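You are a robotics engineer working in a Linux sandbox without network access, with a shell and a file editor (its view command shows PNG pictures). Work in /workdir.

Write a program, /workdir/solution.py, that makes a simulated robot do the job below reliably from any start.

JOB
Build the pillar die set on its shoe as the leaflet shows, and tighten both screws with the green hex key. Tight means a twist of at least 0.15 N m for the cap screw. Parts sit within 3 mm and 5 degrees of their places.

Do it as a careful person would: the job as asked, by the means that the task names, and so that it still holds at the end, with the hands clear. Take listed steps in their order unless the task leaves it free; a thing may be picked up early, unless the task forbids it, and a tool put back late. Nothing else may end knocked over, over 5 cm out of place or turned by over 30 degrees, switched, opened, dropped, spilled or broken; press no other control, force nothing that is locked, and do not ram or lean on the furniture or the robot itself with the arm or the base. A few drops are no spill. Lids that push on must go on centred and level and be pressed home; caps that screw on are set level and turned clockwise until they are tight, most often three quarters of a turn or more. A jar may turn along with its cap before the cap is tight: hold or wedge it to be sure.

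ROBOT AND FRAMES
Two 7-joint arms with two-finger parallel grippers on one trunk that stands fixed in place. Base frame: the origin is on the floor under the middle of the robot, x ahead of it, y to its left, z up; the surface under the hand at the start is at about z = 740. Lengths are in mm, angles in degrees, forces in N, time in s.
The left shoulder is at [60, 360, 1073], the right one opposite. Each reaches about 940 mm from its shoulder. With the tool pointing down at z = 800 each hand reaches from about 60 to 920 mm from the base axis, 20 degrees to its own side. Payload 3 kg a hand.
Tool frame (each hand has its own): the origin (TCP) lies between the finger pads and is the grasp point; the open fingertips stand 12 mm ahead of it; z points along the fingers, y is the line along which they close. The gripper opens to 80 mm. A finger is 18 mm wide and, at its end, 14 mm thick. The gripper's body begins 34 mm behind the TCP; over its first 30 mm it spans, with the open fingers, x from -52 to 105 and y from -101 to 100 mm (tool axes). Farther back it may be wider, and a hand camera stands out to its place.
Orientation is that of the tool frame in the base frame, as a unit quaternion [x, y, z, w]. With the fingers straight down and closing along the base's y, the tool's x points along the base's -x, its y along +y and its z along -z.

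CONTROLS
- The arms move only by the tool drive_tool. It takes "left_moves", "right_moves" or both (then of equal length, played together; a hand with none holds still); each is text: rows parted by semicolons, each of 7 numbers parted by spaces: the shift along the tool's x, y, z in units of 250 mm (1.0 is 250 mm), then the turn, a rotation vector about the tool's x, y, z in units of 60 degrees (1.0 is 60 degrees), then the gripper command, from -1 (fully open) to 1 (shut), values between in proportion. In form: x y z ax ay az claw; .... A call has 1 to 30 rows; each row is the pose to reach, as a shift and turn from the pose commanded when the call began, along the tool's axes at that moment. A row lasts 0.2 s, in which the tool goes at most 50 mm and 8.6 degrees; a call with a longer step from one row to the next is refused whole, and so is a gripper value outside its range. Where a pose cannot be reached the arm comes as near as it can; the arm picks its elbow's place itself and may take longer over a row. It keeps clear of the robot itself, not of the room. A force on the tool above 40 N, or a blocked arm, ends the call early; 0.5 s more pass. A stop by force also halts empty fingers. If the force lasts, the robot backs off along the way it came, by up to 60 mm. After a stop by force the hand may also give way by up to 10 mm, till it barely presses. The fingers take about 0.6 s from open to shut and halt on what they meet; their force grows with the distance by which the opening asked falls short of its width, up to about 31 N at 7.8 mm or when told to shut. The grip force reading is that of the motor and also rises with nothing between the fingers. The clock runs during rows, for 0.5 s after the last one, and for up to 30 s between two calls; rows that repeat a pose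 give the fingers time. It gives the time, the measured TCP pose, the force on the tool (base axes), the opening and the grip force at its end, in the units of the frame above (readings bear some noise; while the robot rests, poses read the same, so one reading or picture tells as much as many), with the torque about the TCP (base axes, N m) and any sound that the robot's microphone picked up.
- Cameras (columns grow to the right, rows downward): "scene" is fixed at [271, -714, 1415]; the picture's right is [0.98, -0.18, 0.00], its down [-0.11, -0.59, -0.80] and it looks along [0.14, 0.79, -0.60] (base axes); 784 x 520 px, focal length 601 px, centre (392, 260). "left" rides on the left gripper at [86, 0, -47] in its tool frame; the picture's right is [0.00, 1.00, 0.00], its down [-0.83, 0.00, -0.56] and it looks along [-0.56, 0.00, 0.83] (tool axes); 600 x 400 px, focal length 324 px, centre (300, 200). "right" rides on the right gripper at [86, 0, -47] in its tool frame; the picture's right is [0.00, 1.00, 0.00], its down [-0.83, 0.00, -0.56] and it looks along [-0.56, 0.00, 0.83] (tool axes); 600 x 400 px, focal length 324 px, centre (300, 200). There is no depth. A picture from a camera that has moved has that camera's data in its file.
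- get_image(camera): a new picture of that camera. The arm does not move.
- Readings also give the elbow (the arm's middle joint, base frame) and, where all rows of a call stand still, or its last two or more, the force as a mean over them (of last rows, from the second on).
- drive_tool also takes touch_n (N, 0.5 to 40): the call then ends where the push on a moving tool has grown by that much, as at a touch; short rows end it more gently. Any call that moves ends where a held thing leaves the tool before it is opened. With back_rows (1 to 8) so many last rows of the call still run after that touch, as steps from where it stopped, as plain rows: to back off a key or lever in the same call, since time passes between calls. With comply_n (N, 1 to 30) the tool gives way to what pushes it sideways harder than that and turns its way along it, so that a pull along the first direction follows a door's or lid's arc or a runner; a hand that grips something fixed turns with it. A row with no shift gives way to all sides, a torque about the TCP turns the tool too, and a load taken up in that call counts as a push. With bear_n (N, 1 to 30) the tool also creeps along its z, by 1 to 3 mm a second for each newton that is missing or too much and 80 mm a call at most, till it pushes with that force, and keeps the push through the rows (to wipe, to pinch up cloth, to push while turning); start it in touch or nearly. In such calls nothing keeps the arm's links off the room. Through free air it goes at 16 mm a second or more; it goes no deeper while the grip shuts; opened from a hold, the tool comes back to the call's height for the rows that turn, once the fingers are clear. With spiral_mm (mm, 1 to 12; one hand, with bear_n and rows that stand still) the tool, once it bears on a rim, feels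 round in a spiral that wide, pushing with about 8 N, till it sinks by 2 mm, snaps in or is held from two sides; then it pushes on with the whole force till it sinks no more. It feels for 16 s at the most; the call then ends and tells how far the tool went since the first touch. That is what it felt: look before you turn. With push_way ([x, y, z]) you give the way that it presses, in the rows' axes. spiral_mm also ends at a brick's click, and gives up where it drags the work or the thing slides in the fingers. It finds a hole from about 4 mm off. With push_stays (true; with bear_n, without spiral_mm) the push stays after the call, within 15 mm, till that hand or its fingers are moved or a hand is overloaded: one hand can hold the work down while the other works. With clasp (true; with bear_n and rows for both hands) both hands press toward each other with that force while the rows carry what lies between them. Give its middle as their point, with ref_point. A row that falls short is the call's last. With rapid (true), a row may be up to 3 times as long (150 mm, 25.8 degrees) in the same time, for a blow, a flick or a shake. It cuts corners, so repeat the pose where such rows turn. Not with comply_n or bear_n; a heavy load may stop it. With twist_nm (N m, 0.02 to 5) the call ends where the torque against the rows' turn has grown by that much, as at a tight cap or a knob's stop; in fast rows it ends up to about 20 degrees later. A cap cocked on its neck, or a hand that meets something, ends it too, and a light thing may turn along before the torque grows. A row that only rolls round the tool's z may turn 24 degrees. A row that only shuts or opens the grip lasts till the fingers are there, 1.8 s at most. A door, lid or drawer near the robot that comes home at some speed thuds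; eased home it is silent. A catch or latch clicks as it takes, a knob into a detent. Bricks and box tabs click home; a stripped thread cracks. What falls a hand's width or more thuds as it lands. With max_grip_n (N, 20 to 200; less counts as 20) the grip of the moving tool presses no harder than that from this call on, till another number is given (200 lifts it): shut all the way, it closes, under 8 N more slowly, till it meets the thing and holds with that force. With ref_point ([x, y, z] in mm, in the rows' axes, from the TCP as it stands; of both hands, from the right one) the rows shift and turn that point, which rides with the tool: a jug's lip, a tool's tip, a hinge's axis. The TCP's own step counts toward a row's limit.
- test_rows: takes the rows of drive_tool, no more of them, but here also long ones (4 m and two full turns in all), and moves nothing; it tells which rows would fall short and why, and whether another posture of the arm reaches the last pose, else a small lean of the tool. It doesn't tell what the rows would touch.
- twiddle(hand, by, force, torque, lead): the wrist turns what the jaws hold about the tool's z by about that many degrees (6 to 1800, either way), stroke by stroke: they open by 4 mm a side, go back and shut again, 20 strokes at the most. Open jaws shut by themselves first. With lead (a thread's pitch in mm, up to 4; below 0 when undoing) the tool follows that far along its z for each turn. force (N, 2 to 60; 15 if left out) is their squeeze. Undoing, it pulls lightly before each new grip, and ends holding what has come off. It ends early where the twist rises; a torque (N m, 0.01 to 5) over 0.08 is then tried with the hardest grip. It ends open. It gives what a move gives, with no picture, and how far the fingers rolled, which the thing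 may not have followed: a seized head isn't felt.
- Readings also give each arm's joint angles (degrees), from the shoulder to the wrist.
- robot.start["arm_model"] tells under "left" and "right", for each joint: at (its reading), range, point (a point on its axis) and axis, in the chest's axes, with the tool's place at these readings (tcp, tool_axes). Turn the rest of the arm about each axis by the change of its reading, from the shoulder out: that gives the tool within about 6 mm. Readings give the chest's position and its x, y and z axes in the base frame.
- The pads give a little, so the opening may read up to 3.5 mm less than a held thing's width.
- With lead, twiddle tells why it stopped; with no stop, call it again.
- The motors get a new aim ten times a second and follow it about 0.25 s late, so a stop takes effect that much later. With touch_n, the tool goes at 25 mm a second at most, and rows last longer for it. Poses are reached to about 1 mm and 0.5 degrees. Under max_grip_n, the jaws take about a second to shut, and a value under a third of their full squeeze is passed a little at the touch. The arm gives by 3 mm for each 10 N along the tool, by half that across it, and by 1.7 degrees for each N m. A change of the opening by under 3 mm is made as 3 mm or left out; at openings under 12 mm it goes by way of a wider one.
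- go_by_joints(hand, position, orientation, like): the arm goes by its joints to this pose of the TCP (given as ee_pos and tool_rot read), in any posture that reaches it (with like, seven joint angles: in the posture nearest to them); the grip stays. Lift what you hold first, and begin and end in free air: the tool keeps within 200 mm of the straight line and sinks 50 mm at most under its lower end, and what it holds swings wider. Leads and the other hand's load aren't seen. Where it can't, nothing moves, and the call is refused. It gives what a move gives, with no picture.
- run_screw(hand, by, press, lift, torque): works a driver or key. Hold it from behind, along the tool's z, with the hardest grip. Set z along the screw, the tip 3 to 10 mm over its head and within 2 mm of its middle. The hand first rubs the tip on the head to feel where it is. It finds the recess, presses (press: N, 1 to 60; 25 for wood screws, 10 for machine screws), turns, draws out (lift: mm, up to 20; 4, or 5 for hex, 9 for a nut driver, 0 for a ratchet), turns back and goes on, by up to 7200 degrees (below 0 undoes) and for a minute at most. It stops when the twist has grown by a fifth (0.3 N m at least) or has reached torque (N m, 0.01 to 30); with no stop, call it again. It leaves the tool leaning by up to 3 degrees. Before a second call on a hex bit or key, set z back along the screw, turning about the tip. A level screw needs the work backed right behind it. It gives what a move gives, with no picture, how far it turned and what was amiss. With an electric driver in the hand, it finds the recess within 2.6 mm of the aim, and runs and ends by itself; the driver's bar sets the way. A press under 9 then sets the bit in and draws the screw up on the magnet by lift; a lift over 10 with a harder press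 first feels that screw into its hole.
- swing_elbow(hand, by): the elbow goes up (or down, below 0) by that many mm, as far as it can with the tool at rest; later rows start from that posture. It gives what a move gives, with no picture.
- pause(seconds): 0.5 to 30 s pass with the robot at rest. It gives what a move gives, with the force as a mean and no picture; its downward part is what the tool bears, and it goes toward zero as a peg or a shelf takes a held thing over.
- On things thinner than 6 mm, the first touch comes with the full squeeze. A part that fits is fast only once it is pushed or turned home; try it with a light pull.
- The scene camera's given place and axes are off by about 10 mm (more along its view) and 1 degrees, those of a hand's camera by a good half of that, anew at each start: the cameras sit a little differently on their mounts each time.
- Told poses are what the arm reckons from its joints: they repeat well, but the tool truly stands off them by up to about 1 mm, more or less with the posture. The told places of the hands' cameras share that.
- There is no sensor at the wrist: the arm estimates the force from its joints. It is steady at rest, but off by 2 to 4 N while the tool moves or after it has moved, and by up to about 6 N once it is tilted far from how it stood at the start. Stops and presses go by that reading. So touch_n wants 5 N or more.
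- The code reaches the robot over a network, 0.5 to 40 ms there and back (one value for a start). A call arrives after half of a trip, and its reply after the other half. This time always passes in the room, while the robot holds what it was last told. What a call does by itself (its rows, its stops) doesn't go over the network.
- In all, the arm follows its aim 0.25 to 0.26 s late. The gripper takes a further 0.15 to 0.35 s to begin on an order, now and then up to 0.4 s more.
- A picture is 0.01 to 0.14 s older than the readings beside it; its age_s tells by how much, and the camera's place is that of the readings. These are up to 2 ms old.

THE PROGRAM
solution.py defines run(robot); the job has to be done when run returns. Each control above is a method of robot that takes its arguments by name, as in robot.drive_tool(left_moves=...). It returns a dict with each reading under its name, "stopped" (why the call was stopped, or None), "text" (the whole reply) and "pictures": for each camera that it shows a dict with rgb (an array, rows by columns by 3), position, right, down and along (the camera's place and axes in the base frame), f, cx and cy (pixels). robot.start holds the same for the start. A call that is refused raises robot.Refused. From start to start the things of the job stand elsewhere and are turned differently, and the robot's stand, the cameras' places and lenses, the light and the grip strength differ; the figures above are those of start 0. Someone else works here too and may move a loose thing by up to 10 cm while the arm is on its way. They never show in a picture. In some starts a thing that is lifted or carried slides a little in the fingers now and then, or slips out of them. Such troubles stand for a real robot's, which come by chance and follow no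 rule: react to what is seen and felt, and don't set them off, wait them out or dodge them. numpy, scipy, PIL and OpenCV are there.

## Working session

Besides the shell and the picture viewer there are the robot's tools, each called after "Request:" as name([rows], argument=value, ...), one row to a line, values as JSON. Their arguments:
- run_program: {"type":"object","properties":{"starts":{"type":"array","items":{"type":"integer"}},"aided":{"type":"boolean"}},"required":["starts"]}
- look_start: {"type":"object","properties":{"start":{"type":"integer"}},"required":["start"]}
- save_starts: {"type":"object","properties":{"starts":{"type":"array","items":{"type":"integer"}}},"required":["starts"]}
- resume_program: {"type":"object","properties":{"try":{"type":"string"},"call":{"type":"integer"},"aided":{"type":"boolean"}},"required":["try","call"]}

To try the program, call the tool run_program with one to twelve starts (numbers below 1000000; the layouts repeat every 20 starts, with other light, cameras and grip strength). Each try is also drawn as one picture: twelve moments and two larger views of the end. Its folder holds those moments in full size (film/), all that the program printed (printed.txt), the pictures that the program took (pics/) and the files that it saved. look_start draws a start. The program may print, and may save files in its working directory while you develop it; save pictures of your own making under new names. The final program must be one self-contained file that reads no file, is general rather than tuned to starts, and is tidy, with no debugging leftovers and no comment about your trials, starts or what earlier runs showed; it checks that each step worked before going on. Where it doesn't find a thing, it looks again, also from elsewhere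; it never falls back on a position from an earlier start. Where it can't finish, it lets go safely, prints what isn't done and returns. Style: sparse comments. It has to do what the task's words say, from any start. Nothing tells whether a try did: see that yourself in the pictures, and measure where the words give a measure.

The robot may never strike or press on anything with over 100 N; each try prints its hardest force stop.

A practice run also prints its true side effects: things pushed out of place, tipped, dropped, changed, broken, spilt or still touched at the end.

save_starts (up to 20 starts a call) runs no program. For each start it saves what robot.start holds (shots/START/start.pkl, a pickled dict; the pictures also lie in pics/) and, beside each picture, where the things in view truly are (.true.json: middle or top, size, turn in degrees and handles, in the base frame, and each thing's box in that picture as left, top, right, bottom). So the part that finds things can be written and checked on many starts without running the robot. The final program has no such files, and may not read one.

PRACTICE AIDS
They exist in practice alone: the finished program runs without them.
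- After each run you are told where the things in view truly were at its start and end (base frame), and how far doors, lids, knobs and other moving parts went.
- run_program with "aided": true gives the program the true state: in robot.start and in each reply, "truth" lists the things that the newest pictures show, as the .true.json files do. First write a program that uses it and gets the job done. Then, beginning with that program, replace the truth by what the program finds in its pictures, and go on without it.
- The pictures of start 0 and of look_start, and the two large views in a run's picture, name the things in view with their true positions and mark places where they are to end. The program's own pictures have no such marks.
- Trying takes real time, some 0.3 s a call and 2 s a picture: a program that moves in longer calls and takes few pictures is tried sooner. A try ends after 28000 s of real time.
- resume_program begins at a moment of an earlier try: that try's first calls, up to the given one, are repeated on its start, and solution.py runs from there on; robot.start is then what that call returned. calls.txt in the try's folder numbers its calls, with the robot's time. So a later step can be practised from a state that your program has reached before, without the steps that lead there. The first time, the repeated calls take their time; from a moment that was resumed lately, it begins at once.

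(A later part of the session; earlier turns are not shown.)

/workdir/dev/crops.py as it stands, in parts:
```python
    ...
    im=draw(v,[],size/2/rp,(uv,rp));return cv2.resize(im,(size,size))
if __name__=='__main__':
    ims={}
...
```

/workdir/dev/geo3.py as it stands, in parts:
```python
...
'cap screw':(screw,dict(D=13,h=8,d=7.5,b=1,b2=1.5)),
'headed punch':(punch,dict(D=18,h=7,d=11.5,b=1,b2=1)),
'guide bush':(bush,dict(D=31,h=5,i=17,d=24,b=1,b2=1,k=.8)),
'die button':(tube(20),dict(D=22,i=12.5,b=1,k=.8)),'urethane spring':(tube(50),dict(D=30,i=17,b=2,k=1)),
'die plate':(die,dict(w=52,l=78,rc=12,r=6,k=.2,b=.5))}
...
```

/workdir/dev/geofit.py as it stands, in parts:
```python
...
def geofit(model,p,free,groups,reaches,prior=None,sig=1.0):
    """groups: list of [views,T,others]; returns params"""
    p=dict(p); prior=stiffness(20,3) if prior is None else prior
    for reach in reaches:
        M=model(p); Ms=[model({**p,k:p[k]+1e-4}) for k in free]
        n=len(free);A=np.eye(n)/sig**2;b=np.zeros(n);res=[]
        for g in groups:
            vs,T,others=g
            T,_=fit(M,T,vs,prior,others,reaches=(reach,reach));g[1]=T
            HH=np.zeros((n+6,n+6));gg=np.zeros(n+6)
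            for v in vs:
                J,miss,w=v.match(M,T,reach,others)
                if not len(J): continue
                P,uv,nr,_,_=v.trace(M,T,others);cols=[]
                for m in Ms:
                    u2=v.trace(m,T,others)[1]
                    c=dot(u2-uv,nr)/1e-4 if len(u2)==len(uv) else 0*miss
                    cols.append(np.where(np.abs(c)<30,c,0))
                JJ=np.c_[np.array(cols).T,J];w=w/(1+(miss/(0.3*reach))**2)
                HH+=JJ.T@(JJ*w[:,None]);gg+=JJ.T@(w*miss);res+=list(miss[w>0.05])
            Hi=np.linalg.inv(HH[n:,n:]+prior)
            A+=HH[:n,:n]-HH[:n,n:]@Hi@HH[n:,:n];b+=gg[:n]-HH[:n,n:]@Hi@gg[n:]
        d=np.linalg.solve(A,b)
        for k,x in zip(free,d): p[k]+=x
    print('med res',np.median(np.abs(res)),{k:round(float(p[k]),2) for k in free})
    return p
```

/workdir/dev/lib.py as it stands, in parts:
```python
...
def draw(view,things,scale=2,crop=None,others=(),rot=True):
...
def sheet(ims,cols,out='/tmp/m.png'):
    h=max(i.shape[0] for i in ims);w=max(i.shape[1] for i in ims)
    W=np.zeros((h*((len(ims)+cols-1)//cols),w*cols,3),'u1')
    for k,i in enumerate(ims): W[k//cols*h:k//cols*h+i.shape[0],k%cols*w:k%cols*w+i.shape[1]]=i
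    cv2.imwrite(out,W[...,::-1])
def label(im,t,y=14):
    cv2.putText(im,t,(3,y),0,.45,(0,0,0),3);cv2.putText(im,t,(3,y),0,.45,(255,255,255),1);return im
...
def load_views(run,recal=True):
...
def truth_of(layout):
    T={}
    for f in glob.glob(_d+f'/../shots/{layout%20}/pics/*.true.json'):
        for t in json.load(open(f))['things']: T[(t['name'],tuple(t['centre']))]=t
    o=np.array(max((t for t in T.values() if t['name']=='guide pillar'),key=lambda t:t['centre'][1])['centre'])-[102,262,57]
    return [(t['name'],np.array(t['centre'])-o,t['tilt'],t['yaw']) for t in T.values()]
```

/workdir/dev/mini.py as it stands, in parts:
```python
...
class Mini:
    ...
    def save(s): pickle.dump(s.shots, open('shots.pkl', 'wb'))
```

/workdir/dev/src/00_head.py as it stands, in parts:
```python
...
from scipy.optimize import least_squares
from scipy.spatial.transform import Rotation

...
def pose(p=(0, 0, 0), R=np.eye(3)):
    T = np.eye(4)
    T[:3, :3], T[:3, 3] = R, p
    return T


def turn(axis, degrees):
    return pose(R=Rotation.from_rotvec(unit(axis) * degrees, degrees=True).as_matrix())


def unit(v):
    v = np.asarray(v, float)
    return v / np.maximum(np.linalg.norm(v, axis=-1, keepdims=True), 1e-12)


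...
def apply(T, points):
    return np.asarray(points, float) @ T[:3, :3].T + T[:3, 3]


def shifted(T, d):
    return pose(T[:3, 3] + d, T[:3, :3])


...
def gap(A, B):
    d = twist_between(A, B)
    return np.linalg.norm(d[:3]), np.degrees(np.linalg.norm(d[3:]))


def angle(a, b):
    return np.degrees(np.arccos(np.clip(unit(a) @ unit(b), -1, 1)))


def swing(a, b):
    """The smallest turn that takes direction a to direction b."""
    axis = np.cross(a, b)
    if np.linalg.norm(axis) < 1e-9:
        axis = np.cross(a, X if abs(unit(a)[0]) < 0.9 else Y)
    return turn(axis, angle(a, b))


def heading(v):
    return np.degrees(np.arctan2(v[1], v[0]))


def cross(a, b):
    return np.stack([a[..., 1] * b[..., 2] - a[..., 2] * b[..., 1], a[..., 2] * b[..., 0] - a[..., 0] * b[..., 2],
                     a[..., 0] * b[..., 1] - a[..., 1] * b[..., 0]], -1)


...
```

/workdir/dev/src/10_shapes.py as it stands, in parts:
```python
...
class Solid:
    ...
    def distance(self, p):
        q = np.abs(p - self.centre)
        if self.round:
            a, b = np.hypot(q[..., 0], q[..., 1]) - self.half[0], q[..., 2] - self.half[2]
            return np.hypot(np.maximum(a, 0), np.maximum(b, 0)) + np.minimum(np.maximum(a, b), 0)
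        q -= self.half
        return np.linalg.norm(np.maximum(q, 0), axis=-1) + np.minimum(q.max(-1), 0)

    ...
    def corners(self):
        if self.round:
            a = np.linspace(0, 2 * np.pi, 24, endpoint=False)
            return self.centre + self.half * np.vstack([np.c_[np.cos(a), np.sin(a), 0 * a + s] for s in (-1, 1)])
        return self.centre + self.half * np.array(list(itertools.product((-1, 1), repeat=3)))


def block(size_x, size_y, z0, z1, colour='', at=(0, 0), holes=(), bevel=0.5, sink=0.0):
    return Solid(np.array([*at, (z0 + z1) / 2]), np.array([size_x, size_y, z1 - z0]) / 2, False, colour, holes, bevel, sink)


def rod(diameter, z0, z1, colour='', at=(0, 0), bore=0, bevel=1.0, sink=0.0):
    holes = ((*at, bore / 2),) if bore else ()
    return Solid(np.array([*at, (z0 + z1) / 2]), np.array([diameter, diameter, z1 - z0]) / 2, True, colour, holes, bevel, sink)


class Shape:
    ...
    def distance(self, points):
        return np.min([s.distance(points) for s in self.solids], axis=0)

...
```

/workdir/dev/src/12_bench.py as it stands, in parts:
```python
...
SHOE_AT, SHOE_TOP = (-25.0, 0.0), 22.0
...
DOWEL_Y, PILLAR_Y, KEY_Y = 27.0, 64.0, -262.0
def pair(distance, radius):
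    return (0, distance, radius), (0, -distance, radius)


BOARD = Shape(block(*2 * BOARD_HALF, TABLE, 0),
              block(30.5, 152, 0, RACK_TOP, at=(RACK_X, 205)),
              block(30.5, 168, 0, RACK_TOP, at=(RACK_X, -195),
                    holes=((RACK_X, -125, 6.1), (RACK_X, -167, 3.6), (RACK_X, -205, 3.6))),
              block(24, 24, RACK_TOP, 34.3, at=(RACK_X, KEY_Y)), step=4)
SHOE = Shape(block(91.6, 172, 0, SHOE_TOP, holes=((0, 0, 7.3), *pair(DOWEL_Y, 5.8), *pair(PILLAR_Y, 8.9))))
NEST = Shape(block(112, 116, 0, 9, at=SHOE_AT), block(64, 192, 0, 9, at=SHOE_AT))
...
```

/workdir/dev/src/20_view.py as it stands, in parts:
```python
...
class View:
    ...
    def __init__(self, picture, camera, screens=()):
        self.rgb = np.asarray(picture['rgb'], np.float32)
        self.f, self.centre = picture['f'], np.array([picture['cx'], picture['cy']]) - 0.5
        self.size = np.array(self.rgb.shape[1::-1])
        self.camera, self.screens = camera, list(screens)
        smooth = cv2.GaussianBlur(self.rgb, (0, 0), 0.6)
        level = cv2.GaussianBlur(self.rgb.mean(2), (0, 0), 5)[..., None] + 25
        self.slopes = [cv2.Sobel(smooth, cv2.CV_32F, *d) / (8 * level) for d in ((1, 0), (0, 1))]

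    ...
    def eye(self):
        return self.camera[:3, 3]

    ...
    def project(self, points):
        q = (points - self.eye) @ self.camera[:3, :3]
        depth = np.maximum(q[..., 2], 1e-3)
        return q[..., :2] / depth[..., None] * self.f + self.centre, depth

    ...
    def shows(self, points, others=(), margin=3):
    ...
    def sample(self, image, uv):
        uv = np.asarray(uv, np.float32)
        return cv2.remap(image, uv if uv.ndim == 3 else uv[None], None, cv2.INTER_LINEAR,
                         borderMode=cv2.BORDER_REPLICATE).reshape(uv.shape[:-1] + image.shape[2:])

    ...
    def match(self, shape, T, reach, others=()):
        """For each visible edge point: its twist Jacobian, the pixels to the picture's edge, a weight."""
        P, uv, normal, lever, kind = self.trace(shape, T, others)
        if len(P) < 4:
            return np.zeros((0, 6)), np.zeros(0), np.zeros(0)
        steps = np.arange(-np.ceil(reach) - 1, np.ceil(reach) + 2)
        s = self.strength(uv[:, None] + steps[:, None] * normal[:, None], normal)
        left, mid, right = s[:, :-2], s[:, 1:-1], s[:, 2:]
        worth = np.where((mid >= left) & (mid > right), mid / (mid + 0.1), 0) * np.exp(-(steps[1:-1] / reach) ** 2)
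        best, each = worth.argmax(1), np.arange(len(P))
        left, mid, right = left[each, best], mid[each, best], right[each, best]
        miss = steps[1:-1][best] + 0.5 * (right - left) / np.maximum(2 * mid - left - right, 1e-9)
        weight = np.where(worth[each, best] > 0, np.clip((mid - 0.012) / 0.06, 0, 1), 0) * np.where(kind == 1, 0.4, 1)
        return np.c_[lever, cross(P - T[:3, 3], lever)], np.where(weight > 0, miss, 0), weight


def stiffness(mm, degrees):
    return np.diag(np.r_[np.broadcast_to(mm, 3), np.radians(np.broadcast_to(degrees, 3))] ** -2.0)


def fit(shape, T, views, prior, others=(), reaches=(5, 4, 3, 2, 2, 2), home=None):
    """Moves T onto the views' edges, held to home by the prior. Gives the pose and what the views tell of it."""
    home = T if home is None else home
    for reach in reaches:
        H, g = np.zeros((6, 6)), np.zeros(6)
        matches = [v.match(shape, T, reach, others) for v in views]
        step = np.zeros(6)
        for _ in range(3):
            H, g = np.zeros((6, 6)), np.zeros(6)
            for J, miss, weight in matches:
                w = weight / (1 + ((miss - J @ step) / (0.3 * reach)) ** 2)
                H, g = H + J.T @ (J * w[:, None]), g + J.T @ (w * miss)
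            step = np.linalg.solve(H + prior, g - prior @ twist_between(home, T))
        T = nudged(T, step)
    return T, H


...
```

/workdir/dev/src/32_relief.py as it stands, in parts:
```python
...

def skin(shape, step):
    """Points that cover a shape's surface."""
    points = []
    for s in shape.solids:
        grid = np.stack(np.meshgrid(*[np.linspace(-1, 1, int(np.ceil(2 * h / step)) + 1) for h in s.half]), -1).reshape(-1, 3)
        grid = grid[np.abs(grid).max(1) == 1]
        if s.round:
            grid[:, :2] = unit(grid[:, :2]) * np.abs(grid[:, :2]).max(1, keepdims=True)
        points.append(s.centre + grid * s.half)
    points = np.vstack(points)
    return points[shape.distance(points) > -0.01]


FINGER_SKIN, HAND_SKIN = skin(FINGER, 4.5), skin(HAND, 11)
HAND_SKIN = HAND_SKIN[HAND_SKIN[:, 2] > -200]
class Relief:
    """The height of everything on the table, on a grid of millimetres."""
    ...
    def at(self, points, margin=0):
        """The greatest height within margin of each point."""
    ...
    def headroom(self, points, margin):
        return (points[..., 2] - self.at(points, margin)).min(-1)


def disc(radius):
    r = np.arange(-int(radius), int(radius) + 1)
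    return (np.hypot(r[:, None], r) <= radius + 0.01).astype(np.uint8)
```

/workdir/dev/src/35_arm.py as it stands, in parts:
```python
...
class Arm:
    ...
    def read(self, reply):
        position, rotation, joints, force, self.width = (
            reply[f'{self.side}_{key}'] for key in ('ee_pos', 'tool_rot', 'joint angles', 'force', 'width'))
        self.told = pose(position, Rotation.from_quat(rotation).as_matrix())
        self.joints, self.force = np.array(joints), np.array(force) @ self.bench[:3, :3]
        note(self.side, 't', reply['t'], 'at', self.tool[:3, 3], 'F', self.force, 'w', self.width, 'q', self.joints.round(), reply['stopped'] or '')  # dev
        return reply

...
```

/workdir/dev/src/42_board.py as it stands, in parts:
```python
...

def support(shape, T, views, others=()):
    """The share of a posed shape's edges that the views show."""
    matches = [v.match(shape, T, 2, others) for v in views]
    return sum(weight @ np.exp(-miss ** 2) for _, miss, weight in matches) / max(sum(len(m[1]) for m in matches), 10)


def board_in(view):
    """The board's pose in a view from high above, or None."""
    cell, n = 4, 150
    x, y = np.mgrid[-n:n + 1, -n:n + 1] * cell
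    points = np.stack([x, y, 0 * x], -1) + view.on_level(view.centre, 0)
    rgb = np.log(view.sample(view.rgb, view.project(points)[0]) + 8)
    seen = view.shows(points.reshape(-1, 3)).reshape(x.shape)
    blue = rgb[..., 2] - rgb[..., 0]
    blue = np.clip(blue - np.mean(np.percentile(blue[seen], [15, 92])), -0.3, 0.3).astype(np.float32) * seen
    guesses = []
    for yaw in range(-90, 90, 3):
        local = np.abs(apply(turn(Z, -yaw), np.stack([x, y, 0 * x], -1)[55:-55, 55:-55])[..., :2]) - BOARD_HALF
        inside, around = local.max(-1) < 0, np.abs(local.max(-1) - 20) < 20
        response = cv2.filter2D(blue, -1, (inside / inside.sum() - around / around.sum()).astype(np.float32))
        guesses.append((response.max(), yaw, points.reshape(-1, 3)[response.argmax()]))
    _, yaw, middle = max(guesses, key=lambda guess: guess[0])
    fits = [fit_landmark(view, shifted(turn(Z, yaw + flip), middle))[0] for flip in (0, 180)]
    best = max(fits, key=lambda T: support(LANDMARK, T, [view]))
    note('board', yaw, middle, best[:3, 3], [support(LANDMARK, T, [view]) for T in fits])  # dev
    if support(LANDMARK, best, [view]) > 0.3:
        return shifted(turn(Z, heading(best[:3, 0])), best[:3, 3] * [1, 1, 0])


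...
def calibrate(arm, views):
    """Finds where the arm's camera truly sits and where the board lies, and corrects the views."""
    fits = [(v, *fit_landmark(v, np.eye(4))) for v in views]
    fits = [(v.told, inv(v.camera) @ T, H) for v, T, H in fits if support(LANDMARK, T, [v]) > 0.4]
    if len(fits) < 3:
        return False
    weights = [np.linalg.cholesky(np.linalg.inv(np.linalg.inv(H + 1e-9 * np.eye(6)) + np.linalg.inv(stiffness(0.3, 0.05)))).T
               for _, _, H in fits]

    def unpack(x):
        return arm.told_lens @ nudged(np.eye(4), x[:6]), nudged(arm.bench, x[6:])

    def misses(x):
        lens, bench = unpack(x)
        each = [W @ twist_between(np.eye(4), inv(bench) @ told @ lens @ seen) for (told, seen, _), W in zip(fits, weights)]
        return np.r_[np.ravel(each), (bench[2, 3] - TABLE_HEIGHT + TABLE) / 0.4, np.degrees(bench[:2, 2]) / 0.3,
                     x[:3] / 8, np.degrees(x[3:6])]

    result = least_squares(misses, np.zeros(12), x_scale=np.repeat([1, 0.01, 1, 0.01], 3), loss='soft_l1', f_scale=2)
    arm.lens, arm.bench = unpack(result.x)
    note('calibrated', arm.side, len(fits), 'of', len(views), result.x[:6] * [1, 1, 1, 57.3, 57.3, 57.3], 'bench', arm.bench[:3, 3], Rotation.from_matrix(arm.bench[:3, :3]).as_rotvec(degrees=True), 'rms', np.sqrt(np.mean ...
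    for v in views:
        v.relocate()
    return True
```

View /tmp/m.png

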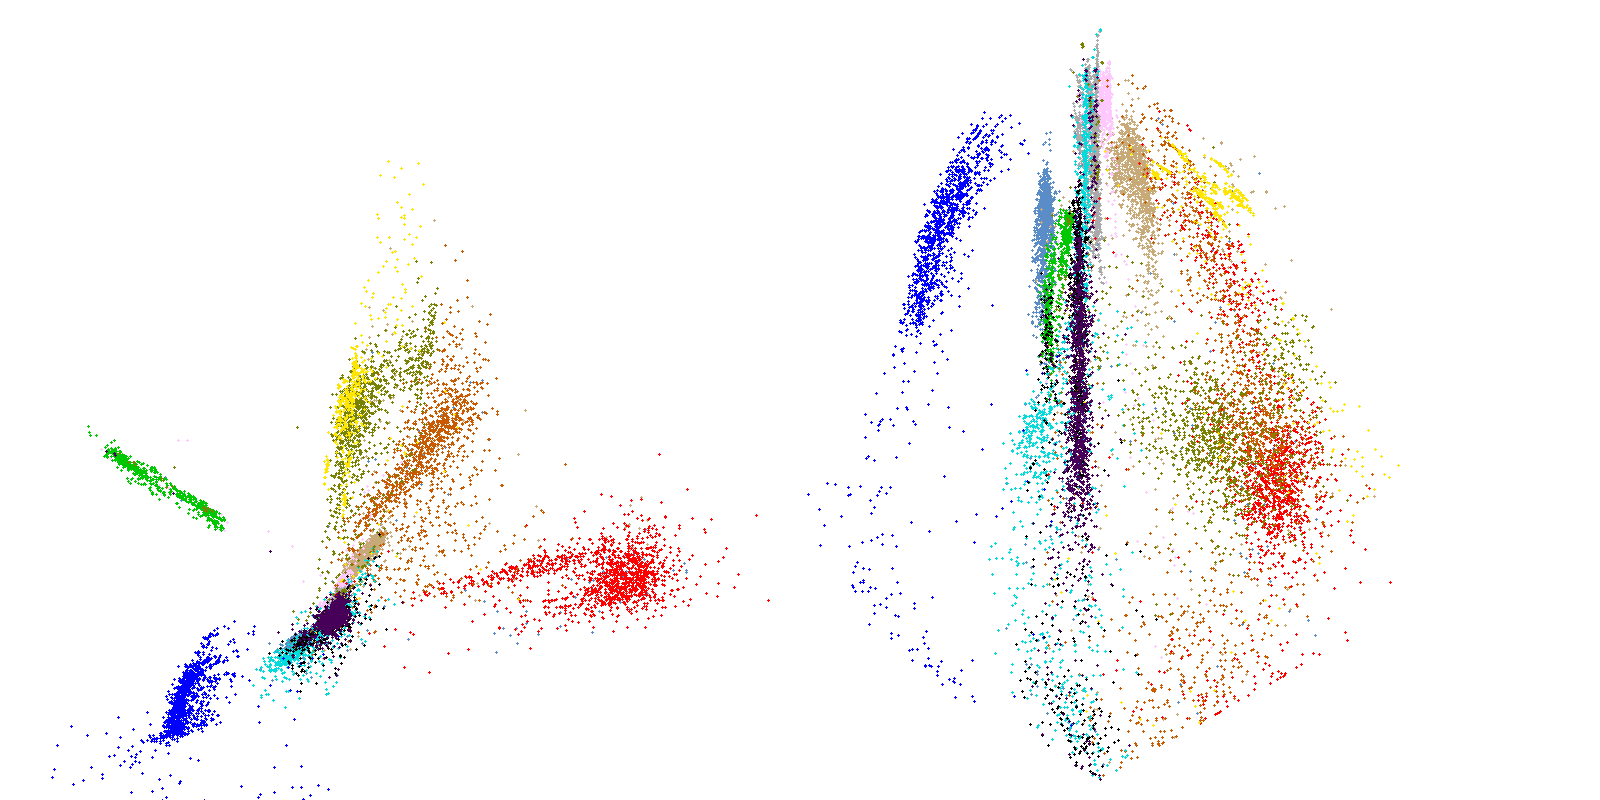

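```bash
cd /workdir/dev; sed -i 's/^from scipy.spatial.transform import Rotation/from scipy.spatial import ConvexHull\nfrom scipy.spatial.transform import Rotation/' src/00_head.py
python3 - <<'E'
s=open('src/32_relief.py').read()
a=s.index('def skin');b=s.index('FINGER_SKIN')
sk=s[a:b];open('src/32_relief.py','w').write(s[:a]+s[b:])
t=open('src/10_shapes.py').read().rstrip('\n')+'\n\n\n'+sk.rstrip('\n')+'\n'
open('src/10_shapes.py','w').write(t)
E
cat > src/14_kinds.py <<'E'
# ---------------------------------------------------------------- the parts

class Kind:
    """A sort of part, centred on its origin with z up as it is fitted. Plates are long along y."""

    def __init__(self, name, colour, *solids, reversible=False):
        self.name, self.colour, self.reversible = name, colour, reversible
        self.shape = Shape(*solids, step=1.5 if max(s.half.max() for s in solids) < 30 else 2.5)
        self.round = all(s.round for s in solids)
        self.skin = skin(self.shape, 7)
        self.bottom, self.top = self.shape.corners[:, 2].min(), self.shape.corners[:, 2].max()
        low, high = self.shape.corners.min(0), self.shape.corners.max(0)
        points = np.random.default_rng(0).uniform(low, high, (6000, 3))
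        inside = np.array([s.distance(points) for s in solids])
        self.weight_at = points[inside.min(0) < 0].mean(0) * Z
        for x, y, r in (hole for s in solids for hole in s.holes):
            inside[:, np.hypot(points[:, 0] - x, points[:, 1] - y) < r] = 1
        chosen = np.flatnonzero(inside.min(0) < -0.7)[:64]
        self.flesh = points[chosen]
        self.flesh_colours = np.array([solids[i].colour or colour for i in inside.argmin(0)[chosen]])
        self.rests = self.resting_turns()

    def resting_turns(self):
        faces, downs = ConvexHull(self.shape.corners).equations, []
        for face in faces:
            foot = self.weight_at - (face[:3] @ self.weight_at + face[3]) * face[:3]
            x, y, z = np.abs(face[:3]) * [1, 1, -1 if self.reversible or face[2] < 0 else 1]
            down = np.array([np.hypot(x, y), 0, z] if self.round else [x, y, z])
            if (faces[:, :3] @ foot + faces[:, 3]).max() < 1e-6 and all(angle(down, d) > 8 for d in downs):
                downs.append(down)
        return [swing(down, -Z) for down in sorted(downs, key=lambda d: d[2])]

    def symmetries(self, step=15):
        spins = [turn(Z, a) for a in range(0, 360, step if self.round else 180)]
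        return np.array(spins + [turn(Y, 180) @ S for S in spins if self.reversible])

    def tidy(self, T):
        """The same placement, with a reversible part's z upward and a round part's y level."""
        T = T @ turn(Y, 180) if self.reversible and T[2, 2] < 0 else T
        if self.round:
            T = shifted(turn(Z, heading(T[:3, 2])) @ turn(Y, angle(T[:3, 2], Z)), T[:3, 3])
        return T


DOWEL = Kind('dowel', 'steel', rod(9.8, -22.5, 22.5), reversible=True)
PILLAR = Kind('guide pillar', 'steel', rod(15.8, -56, 56, bevel=1.5), reversible=True)
DIE_PLATE = Kind('die plate', 'black', block(51.4, 77.4, -6, 6, holes=((0, 0, 12), *pair(DOWEL_Y, 6))), reversible=True)
BUTTON = Kind('die button', 'steel', rod(21.3, -10, 10, bore=12.2, sink=0.6), reversible=True)
BRIDGE = Kind('stripper bridge', 'yellow', block(28, 76, 2.2, 9, holes=((0, 0, 6.3), *pair(DOWEL_Y, 5.2)), sink=0.8),
              *[rod(19.5, -9, 2.2, at=(0, y), bore=10.4, sink=0.8) for y in (-DOWEL_Y, DOWEL_Y)])
SPRING = Kind('spring', 'red', rod(29.7, -25, 25, bore=16.9, bevel=1.7, sink=1.4), reversible=True)
BUSH = Kind('guide bush', 'bronze', rod(30.2, -15, -10, bore=16.9, sink=0.8), rod(23.4, -10, 15, bore=16.9, bevel=1.8, sink=0.8))
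TOP_PLATE = Kind('blue top plate', 'blue', block(51.7, 167.7, -7, 7, holes=((0, 0, 6.6), *pair(DOWEL_Y, 4.35), *pair(PILLAR_Y, 12.9))),
                 reversible=True)
PUNCH = Kind('punch', 'gold', rod(17.5, 14, 22.5, 'steel'), rod(11.5, -22.5, 14))
SHANK_PLATE = Kind('shank plate', 'black', block(29.5, 75.6, -19, -5, holes=pair(DOWEL_Y, 4.9)), rod(19.8, -5, 19, 'steel', bevel=2))
SCREW = Kind('cap screw', 'black', rod(12.5, 6, 14), rod(7.4, -14, 6, bevel=1.9))
KEY = Kind('hex key', 'green', block(15.5, 71, 34.3, 50.5, bevel=3.8), rod(13.8, 21, 34.3), rod(6.4, -50.5, 21, 'black', bevel=0.3))


@dataclass(eq=False)
class Part:
    kind: Kind
    pose: np.ndarray = None
    fitted: bool = False
    in_hand: np.ndarray = None
E
cat > src/34_find.py <<'E'
# ---------------------------------------------------------------- finding parts

BOARD_COLOUR = np.array([96, 115, 136])


def ramp(x, a, b):
    return np.clip((x - a) / (b - a), 0, 1)


def likeness(view, colour):
    """For each pixel, how much it looks like that colour; the board's colour sets the white balance."""
    if colour not in view.maps:
        r, g, b = np.log(cv2.GaussianBlur(view.rgb, (0, 0), 0.8) * view.arm.gain + 10).astype(np.float32).transpose(2, 0, 1)
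        rg, gb, light = r - g, g - b, (r + g + b) / 3
        red, tint = ramp(rg - gb, 0.3, 0.55), np.hypot(rg, gb + 0.02)
        dark = ramp(light, 4.1, 3.7) * ramp(tint, 0.6, 0.4)
        view.maps[colour] = {
            'red': lambda: red,
            'bronze': lambda: ramp(rg + gb + 0.3 * ramp(light, 4.4, 3.6), 0.55, 0.85) * ramp(rg - 0.2 * gb, 0.05, 0.15) * (1 - red),
            'yellow': lambda: ramp(gb - rg, 0.25, 0.45) * ramp(rg, -0.2, -0.08),
            'gold': lambda: ramp(gb - rg, 0.15, 0.35) * ramp(rg, -0.2, -0.08),
            'blue': lambda: ramp(-rg - gb, 0.55, 0.8),
            'green': lambda: ramp(-rg, 0.3, 0.5) * ramp(gb, 0.1, 0.3),
            'black': lambda: np.maximum(dark, ramp(tint, 0.16, 0.08) * ramp(light, 5.1, 4.6)),
            'steel': lambda: np.maximum(ramp(light, 4.3, 3.9) * ramp(tint, 0.6, 0.4), ramp(tint, 0.18, 0.1)),
            'white': lambda: ramp(tint, 0.2, 0.12) * ramp(light, 4.5, 4.8),
        }[colour]()
    return view.maps[colour]


def balance(arm, views):
    x, y = np.mgrid[-120:60:6, -280:281:6].reshape(2, -1)
    points = np.c_[x, y, 0 * x][np.abs(y) > 105]
    pixels = [v.sample(v.rgb, v.project(points)[0])[v.shows(points)] for v in views]
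    arm.gain = BOARD_COLOUR / np.median(np.vstack(pixels), 0)


def open_pixels(view, things):
    """1 where the view isn't taken up by the fingers or the given things."""
    mask = np.zeros(view.rgb.shape[:2], np.uint8)
    mask[2:-2, 2:-2] = 1
    for shape, T in view.screens + things:
        for s in shape.solids:
            uv, depth = view.project(apply(T, s.corners()))
            if depth.min() > 15:
                cv2.fillConvexPoly(mask, cv2.convexHull(uv.round().astype(np.int32)), 0)
    return cv2.erode(mask, disc(1.5)).astype(np.float32)


class Search:
    """Looks for parts in some views, given the things that are known to be there."""

    def __init__(self, views, things, relief):
        self.views, self.things, self.relief = views, things, relief
        self.open = {view: open_pixels(view, things) for view in views}

    def mean(self, colour, points, views):
        """The summed likeness at the points over the views, and the number of views that count for each."""
        total, count = 0, 0
        for view in views:
            uv, depth = view.project(points)
            weight = view.sample(self.open[view], uv) * (depth > 20) * np.minimum(300 / depth, 1.5)
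            total, count = total + weight * view.sample(likeness(view, colour), uv), count + weight
        return total, count

    def seeds(self, kind, middle, reach):
        cell = 3
        x, y = np.mgrid[-reach[0]:reach[0] + 1:cell, -reach[1]:reach[1] + 1:cell]
        points = np.stack([x + middle[0], y + middle[1], 0.0 * x], -1)
        half = np.sort(np.ptp(kind.shape.corners, axis=0)) / 2
        points[..., 2] = self.relief.at(points) + min(half[0], 9)
        total, count = self.mean(kind.colour, points, self.views)
        share = (total / (count + 0.4)).astype(np.float32) ** 2
        size = max(np.sqrt(half[1] * half[2]) * 0.55, 4) / cell
        score = cv2.GaussianBlur(share, (0, 0), size) - 0.8 * cv2.GaussianBlur(share, (0, 0), 2.5 * size)
        peaks = np.argwhere((score == cv2.dilate(score, disc(size + 2))) & (score > 0.03))
        return [points[i, j] for i, j in sorted(peaks, key=lambda ij: -score[tuple(ij)])]

    def best_views(self, point, n=5):
        ball = point + 8 * np.vstack([np.eye(3), -np.eye(3)[:2]])
        seen = [(view.shows(ball, self.things, 10).mean() / view.project(point)[1], i) for i, view in enumerate(self.views)]
        return [self.views[i] for share, i in sorted(seen, reverse=True)[:n] if share > 0]

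    def guesses(self, kind, seed, views):
        """Ways in which the part may rest at the seed, flat or leaning on a step; those that fit its colour best."""
        ring = kind.shape.radius * np.array([turn(Z, a)[:3, 0] for a in range(0, 360, 15)])
        downhill = -np.minimum(self.relief.at(seed + ring), self.relief.at(seed) + 16) @ unit(ring)
        leans = [np.eye(4)] + [turn(np.cross(Z, downhill), a) for a in (14, 28, 42) if np.linalg.norm(downhill) > 8]
        spread = np.clip(kind.shape.radius / 8, 2.5, 4.5)
        spots = seed * [1, 1, 0] + spread * np.array([(i, j, 0) for i in range(-3, 4) for j in range(-3, 4) if i * i + j * j < 11])
        found = []
        for k, rest in enumerate(kind.rests):
            upright = abs(rest[2, 2]) > 0.999
            yaws = [0] if kind.round and upright else range(0, 180 if upright else 360, 10 if kind.shape.radius > 35 else 15)
            turns = np.array([lean @ turn(Z, yaw) @ rest for yaw in yaws for lean in leans])[:, :3, :3]
            hull = (kind.shape.corners[::2] if kind.round else kind.skin[::max(len(kind.skin) // 90, 1)]) @ turns.transpose(0, 2, 1)
            hull = hull[:, None] + spots[:, None]
            places = spots + Z * (self.relief.at(hull) - hull[..., 2]).max(-1, keepdims=True)
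            flesh = (kind.flesh @ turns.transpose(0, 2, 1))[:, None] + places[:, :, None]
            total, count = 0, 0
            for colour in set(kind.flesh_colours):
                points = flesh[:, :, kind.flesh_colours == colour]
                t, c = self.mean(colour, points.reshape(-1, *points.shape[2:]), views)
                total, count = total + t.sum(1), count + c.sum(1)
            score = ((total + 0.3 * (count.max() - count)) / max(count.max(), 1)).reshape(places.shape[:2])
            for rank, i in enumerate(np.argsort(-score.max(1))[:14]):
                T = pose(places[i, score[i].argmax()], turns[i])
                if all(misfit(kind, T, other)[1] > 17 for _, other in found):
                    found.append((score[i].max() - 0.004 * rank, T))
        found.sort(key=lambda guess: -guess[0])
        return [T for score, T in found[:10] if score > max(0.3, found[0][0] - 0.2)]

    def refine(self, kind, T, views):
        near = [(shape, place) for shape, place in self.things if np.linalg.norm(place[:3, 3] - T[:3, 3]) < shape.radius + 160]
        near.append((BOARD, np.eye(4)))
        T = fit(kind.shape, T, views, stiffness(3, 8), near, (5, 4, 3, 3))[0]
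        T = fit(kind.shape, T, views, stiffness(3, 8), near, (3, 2, 2))[0]
        return self.merit(kind, T, views, near), kind.tidy(T)

    def merit(self, kind, T, views, near):
        total, count = 0, 0
        for colour in set(kind.flesh_colours):
            t, c = self.mean(colour, apply(T, kind.flesh[kind.flesh_colours == colour]), views)
            total, count = total + np.sum(t), count + np.sum(c)
        afloat = abs(self.relief.headroom(apply(T, kind.skin), 0))
        self.last = (support(kind.shape, T, views, near), total / (count + 8), afloat)  # dev
        return support(kind.shape, T, views, near) * ramp(total / (count + 8), 0.15, 0.7) * ramp(afloat, 16, 3)

    def find(self, kind, middle=(0, 0), reach=(270, 420), hints=()):
        """The best pose for a part of that kind near the middle and its merit, from 0 to 1."""
        best = 0, None
        for T in hints:
            best = max(best, self.refine(kind, T, self.best_views(T[:3, 3])), key=lambda found: found[0])
        for seed in self.seeds(kind, middle, reach)[:7]:
            views = self.best_views(seed)
            for T in self.guesses(kind, seed, views) if views else ():
                best = max(best, self.refine(kind, T, views), key=lambda found: found[0])
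            if best[0] > SURE:
                break
        return best


SURE, LIKELY = 0.55, 0.35


def misfit(kind, A, B):
    """How far two placements of a part differ in mm and degrees, its symmetry aside."""
    mm = np.linalg.norm(A[:3, 3] - B[:3, 3])
    if kind.round:
        degrees = angle(A[:3, 2], B[:3, 2])
        return mm, min(degrees, 180 - degrees) if kind.reversible else degrees
    return mm, min(gap(A @ S, B)[1] for S in kind.symmetries())
E
python3 - <<'E'
p='src/20_view.py';s=open(p).read()
s=s.replace("self.camera, self.screens = camera, list(screens)","self.camera, self.screens, self.maps = camera, list(screens), {}")
s=s.replace("""        return cv2.remap(image, uv if uv.ndim == 3 else uv[None], None, cv2.INTER_LINEAR,
                         borderMode=cv2.BORDER_REPLICATE).reshape(uv.shape[:-1] + image.shape[2:])""","""        flat = np.resize(uv, (uv.size // 2048 + 1, 1024, 2)) if uv.size else np.zeros((1, 1, 2), np.float32)
        values = cv2.remap(image, flat, None, cv2.INTER_LINEAR, borderMode=cv2.BORDER_REPLICATE)
        return values.reshape(-1, *image.shape[2:])[:uv.size // 2].reshape(uv.shape[:-1] + image.shape[2:])""")
s=s.replace("""        weight = np.where(worth[each, best] > 0, np.clip((mid - 0.012) / 0.06, 0, 1), 0) * np.where(kind == 1, 0.4, 1)
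        return np.c_[lever, cross(P - T[:3, 3], lever)], np.where(weight > 0, miss, 0), weight""","""        full = np.where(kind == 1, 0.4, 1)
        weight = np.where(worth[each, best] > 0, np.clip((mid - 0.012) / 0.06, 0, 1), 0) * full
        return np.c_[lever, cross(P - T[:3, 3], lever)], np.where(weight > 0, miss, 0), weight, full.sum()""")
s=s.replace("return np.zeros((0, 6)), np.zeros(0), np.zeros(0)","return np.zeros((0, 6)), np.zeros(0), np.zeros(0), 0")
s=s.replace("""For each visible edge point: its twist Jacobian, the pixels to the picture's edge, a weight.""","""For each visible edge point its twist Jacobian, pixels to the picture's edge and weight; the most that these could sum to.""")
s=s.replace("for J, miss, weight in matches:","for J, miss, weight, _ in matches:")
s=s.replace("""        H, g = np.zeros((6, 6)), np.zeros(6)
        matches =""","""        matches =""")
t=open('src/42_board.py').read()
a=t.index('def support');b=t.index('def board_in')
open('src/42_board.py','w').write((t[:a]+t[b:]).replace('[v]) > 0.4]','[v]) > 0.45]').replace('[view]) > 0.3:','[view]) > 0.4:'))
s=s.rstrip('\n')+'''


def support(shape, T, views, others=()):
    """The share of a posed shape's edges that the views show."""
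    matches = [v.match(shape, T, 2, others) for v in views]
    return sum(weight @ np.exp(-miss ** 2) for _, miss, weight, _ in matches) / (sum(m[3] for m in matches) + 10)
'''
open(p,'w').write(s)
s=open('geofit.py').read().replace('J,miss,w=v.match','J,miss,w,_=v.match');open('geofit.py','w').write(s)
E
cat > det1.py <<'E'
from lib import *
NAMES={'spring':'urethane spring','punch':'headed punch'}
def crop(v,c,r,things=(),size=200,others=()):
    uv,d=v.project(np.array(c,float));rp=r*v.f/d
    return cv2.resize(draw(v,things,size/2/rp,(uv,rp),others),(size,size))
if __name__=='__main__':
  ims=[]
  for run in sys.argv[1:]:
    vs=load_views('009_start'+run)[1:];tr=truth_of(int(run))
    for side in('left','right'):
        L=[v for v in vs if v.arm.side==side];balance(L[0].arm,L)
    things=[(SHOE,pose((*SHOE_AT,0))),(NEST,np.eye(4)),(Shape(*BOARD.solids[1:]),np.eye(4))]
    ground=Relief(things+[(BOARD,np.eye(4))])
    things+=[(DOWEL.shape,pose((102,y,23.5))) for y in(143,177)]+[(PILLAR.shape,pose((102,y,57))) for y in(217,262)]+[(KEY.shape,shifted(turn(Z,90),(102,-262,66)))]
    out=[]
    for kind in(TOP_PLATE,SPRING,SPRING,BRIDGE,BUSH,BUSH,SHANK_PLATE,DIE_PLATE,PUNCH,SCREW,SCREW,BUTTON):
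        t=time.time();S=Search(vs,things,ground);m,T=S.find(kind)
        if T is None: out.append(f'{kind.name} NONE');continue
        S.refine(kind,T,S.best_views(T[:3,3]))
        c=[x for x in tr if x[0]==NAMES.get(kind.name,kind.name)];x=min(c,key=lambda x:np.linalg.norm(x[1]-T[:3,3])) if c else (0,np.zeros(3),0)
        e=np.linalg.norm(x[1]-T[:3,3]);tl=angle(T[:3,2],Z);bad=e>2.5 or abs(tl-x[2])>4
        out.append(f"{'**' if bad else ''}{kind.name[-7:]} {m:.2f}({S.last[0]:.2f} {S.last[1]:.2f} {S.last[2]:.0f}) e{e:.1f} T{tl:.0f}/{x[2]} {time.time()-t:.0f}s")
        if bad or m<.5:
            for v in S.best_views(x[1])[:2]: ims.append(label(crop(v,x[1],kind.shape.radius+12,[(kind.shape,T)]),run+kind.name))
        if m>LIKELY: things=things+[(kind.shape,T)]
    print(run,' | '.join(out),flush=True)
  if ims: sheet(ims[:40],8,'/tmp/m%s.png'%sys.argv[1])
E
python3 - <<'E'
from lib import *
for k in(DOWEL,PILLAR,DIE_PLATE,BUTTON,BRIDGE,SPRING,BUSH,TOP_PLATE,PUNCH,SHANK_PLATE,SCREW,KEY): print(k.name,[(round(angle(R[:3,2],Z)),R[2,:2].round(1).tolist()) for R in k.rests],len(k.skin),len(k.flesh))
E
export OMP_NUM_THREADS=1; (python3 det1.py 40 41 & python3 det1.py 46 48; wait)
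```

```text
dowel [(0, [0.0, 0.0]), (90, [-1.0, 0.0])] 66 64
guide pillar [(0, [0.0, 0.0]), (90, [-1.0, 0.0])] 212 64
die plate [(0, [0.0, 0.0]), (90, [-0.0, -1.0]), (90, [-1.0, 0.0])] 274 64
die button [(0, [0.0, 0.0]), (90, [-1.0, 0.0])] 82 64
stripper bridge [(0, [0.0, 0.0]), (69, [-0.9, 0.0]), (84, [-0.0, -1.0]), (90, [-1.0, 0.0]), (180, [-0.0, 0.0])] 208 64
spring [(0, [0.0, 0.0]), (90, [-1.0, 0.0])] 212 64
guide bush [(0, [0.0, 0.0]), (98, [-1.0, 0.0]), (180, [-0.0, 0.0])] 170 64
blue top plate [(0, [0.0, 0.0]), (90, [-0.0, -1.0]), (90, [-1.0, 0.0])] 514 64
punch [(0, [0.0, 0.0]), (85, [-1.0, 0.0]), (180, [-0.0, 0.0])] 102 64
shank plate [(0, [0.0, 0.0]), (90, [-0.0, -1.0]), (90, [-1.0, 0.0]), (139, [-0.0, -0.7]), (142, [-0.2, -0.6]), (180, [-0.0, 0.0])] 244 64
cap screw [(0, [0.0, 0.0]), (83, [-1.0, 0.0]), (180, [-0.0, 0.0])] 60 64
hex key [(0, [0.0, 0.0]), (69, [-0.0, -0.9]), (90, [-0.0, -1.0]), (90, [-1.0, 0.0]), (180, [-0.0, 0.0])] 226 64
46 p plate 0.84(0.83 0.95 1) e0.2 T0/0 2s | spring 0.71(0.73 0.98 1) e1.2 T0/0 0s | spring 0.64(0.71 0.90 0) e0.8 T89/90 0s |  bridge 0.70(0.70 0.96 1) e1.6 T69/69 2s | de bush 0.71(0.69 0.85 1) e0.6 T1/0 1s | de bush 0.67(0.67 0.89 0) e0.3 T0/0 1s | k plate 0.60(0.67 0.83 1) e1.0 T2/0 5s | e plate 0.66(0.66 0.97 0) e1.0 T15/15 1s | punch 0.76(0.76 0.76 1) e1.4 T1/0 0s | p screw 0.77(0.77 0.96 1) e0.7 T79/81 0s | p screw 0.66(0.66 0.93 0) e0.5 T112/113 0s |  button 0.76(0.76 0.95 0) e0.3 T0/0 1s
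40 p plate 0.81(0.81 0.93 1) e0.5 T0/0 2s | spring 0.82(0.82 0.98 0) e0.5 T0/0 0s | spring 0.80(0.80 0.93 1) e0.7 T0/0 0s |  bridge 0.80(0.79 0.95 0) e0.5 T13/13 3s | de bush 0.71(0.71 0.90 0) e0.5 T0/0 1s | de bush 0.68(0.75 0.64 0) e0.5 T0/0 1s | k plate 0.80(0.80 0.94 0) e0.3 T1/0 4s | e plate 0.74(0.74 0.97 0) e0.8 T19/20 1s | punch 0.70(0.73 0.65 1) e0.6 T1/0 0s | p screw 0.72(0.72 0.93 1) e0.8 T80/81 0s | p screw 0.79(0.78 0.92 1) e0.3 T80/81 1s |  button 0.71(0.71 0.91 0) e0.2 T1/0 1s
41 p plate 0.80(0.80 0.92 0) e0.1 T0/0 2s | spring 0.79(0.79 0.95 0) e0.5 T0/0 0s | spring 0.81(0.81 0.92 0) e0.4 T0/0 0s |  bridge 0.83(0.82 0.96 0) e0.3 T1/0 2s | de bush 0.71(0.71 0.91 0) e0.6 T98/98 1s | de bush 0.68(0.68 0.78 1) e0.9 T98/98 1s | k plate 0.76(0.76 0.90 0) e0.3 T1/0 3s | e plate 0.71(0.71 0.86 0) e0.5 T15/15 1s | punch 0.65(0.71 0.63 0) e0.5 T1/0 0s | p screw 0.74(0.69 0.86 0) e0.8 T116/115 1s | p screw 0.80(0.79 0.83 1) e0.8 T79/81 0s |  button 0.72(0.72 0.92 0) e0.4 T1/0 1s
48 p plate 0.83(0.83 0.97 1) e0.5 T0/0 2s | spring 0.75(0.75 0.97 0) e0.4 T0/0 0s | spring 0.80(0.80 0.95 1) e0.7 T0/0 0s |  bridge 0.84(0.84 0.98 0) e0.6 T13/13 3s | **de bush 0.52(0.74 0.68 0) e1.0 T6/0 3s | **de bush 0.51(0.70 0.79 0) e0.7 T4/0 2s | **k plate 0.36(0.36 0.85 1) e9.5 T2/0 8s | e plate 0.73(0.73 0.93 0) e0.5 T0/0 1s | **punch 0.39(0.45 0.66 3) e5.2 T90/85 1s | p screw 0.72(0.76 0.86 1) e0.2 T79/81 0s | p screw 0.67(0.67 0.95 0) e0.9 T42/43 1s |  button 0.73(0.73 0.96 0) e0.3 T1/0 1s
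```

```bash
cd /workdir/dev; export OMP_NUM_THREADS=1; (python3 det1.py 48 43 50 53 & python3 det1.py 55 56 59; wait) | tr '|' '\n' | grep -E '^[0-9]|\*\*|NONE| 0\.[0-4].\('; python3 -c "
from PIL import Image;import os
ims=[Image.open(f) for f in('/tmp/m48.png','/tmp/m55.png') if os.path.exists(f)]
W=Image.new('RGB',(1600,sum(i.height for i in ims)));y=0
for i in ims: W.paste(i,(0,y));y+=i.height
W.save('/tmp/m.png')"
```

```text
55 p plate 0.76(0.76 0.80 1) e0.7 T0/0 1s 
 ** bridge 0.47(0.61 0.97 1) e4.2 T70/69 3s 
 **k plate 0.33(0.34 0.85 1) e15.1 T0/0 8s 
 **p screw 0.68(0.68 0.88 3) e0.8 T75/81 0s 
48 p plate 0.83(0.83 0.97 1) e0.5 T0/0 1s 
 **de bush 0.52(0.74 0.68 0) e1.0 T6/0 3s 
 **de bush 0.51(0.70 0.79 0) e0.7 T4/0 2s 
 **k plate 0.36(0.36 0.85 1) e9.5 T2/0 9s 
 **punch 0.39(0.45 0.66 3) e5.2 T90/85 1s 
56 p plate 0.83(0.83 0.96 1) e0.6 T0/0 2s 
 **k plate 0.33(0.67 0.89 1) e4.2 T3/0 7s 
43 p plate 0.75(0.78 0.83 1) e0.3 T1/0 2s 
 **k plate 0.36(0.36 0.87 0) e9.5 T0/0 8s 
 **p screw 0.42(0.43 0.77 2) e2.8 T79/115 3s 
 **p screw 0.37(0.37 0.73 3) e292.9 T121/115 3s 
 ** button 0.33(0.37 0.96 2) e334.9 T88/90 2s
59 p plate 0.81(0.81 0.86 1) e0.4 T0/0 1s 
 **k plate 0.31(0.32 0.79 1) e7.2 T99/0 8s 
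 **p screw 0.38(0.39 0.69 2) e8.3 T163/116 3s 
50 p plate 0.78(0.79 0.92 0) e0.2 T1/0 1s 
 **k plate 0.33(0.32 0.90 0) e14.8 T1/0 7s 
53 p plate 0.82(0.82 0.80 0) e0.1 T0/0 2s 
 ** bridge 0.42(0.42 0.97 0) e1.4 T20/13 3s 
 **k plate 0.36(0.36 0.88 1) e15.4 T2/0 7s 
```

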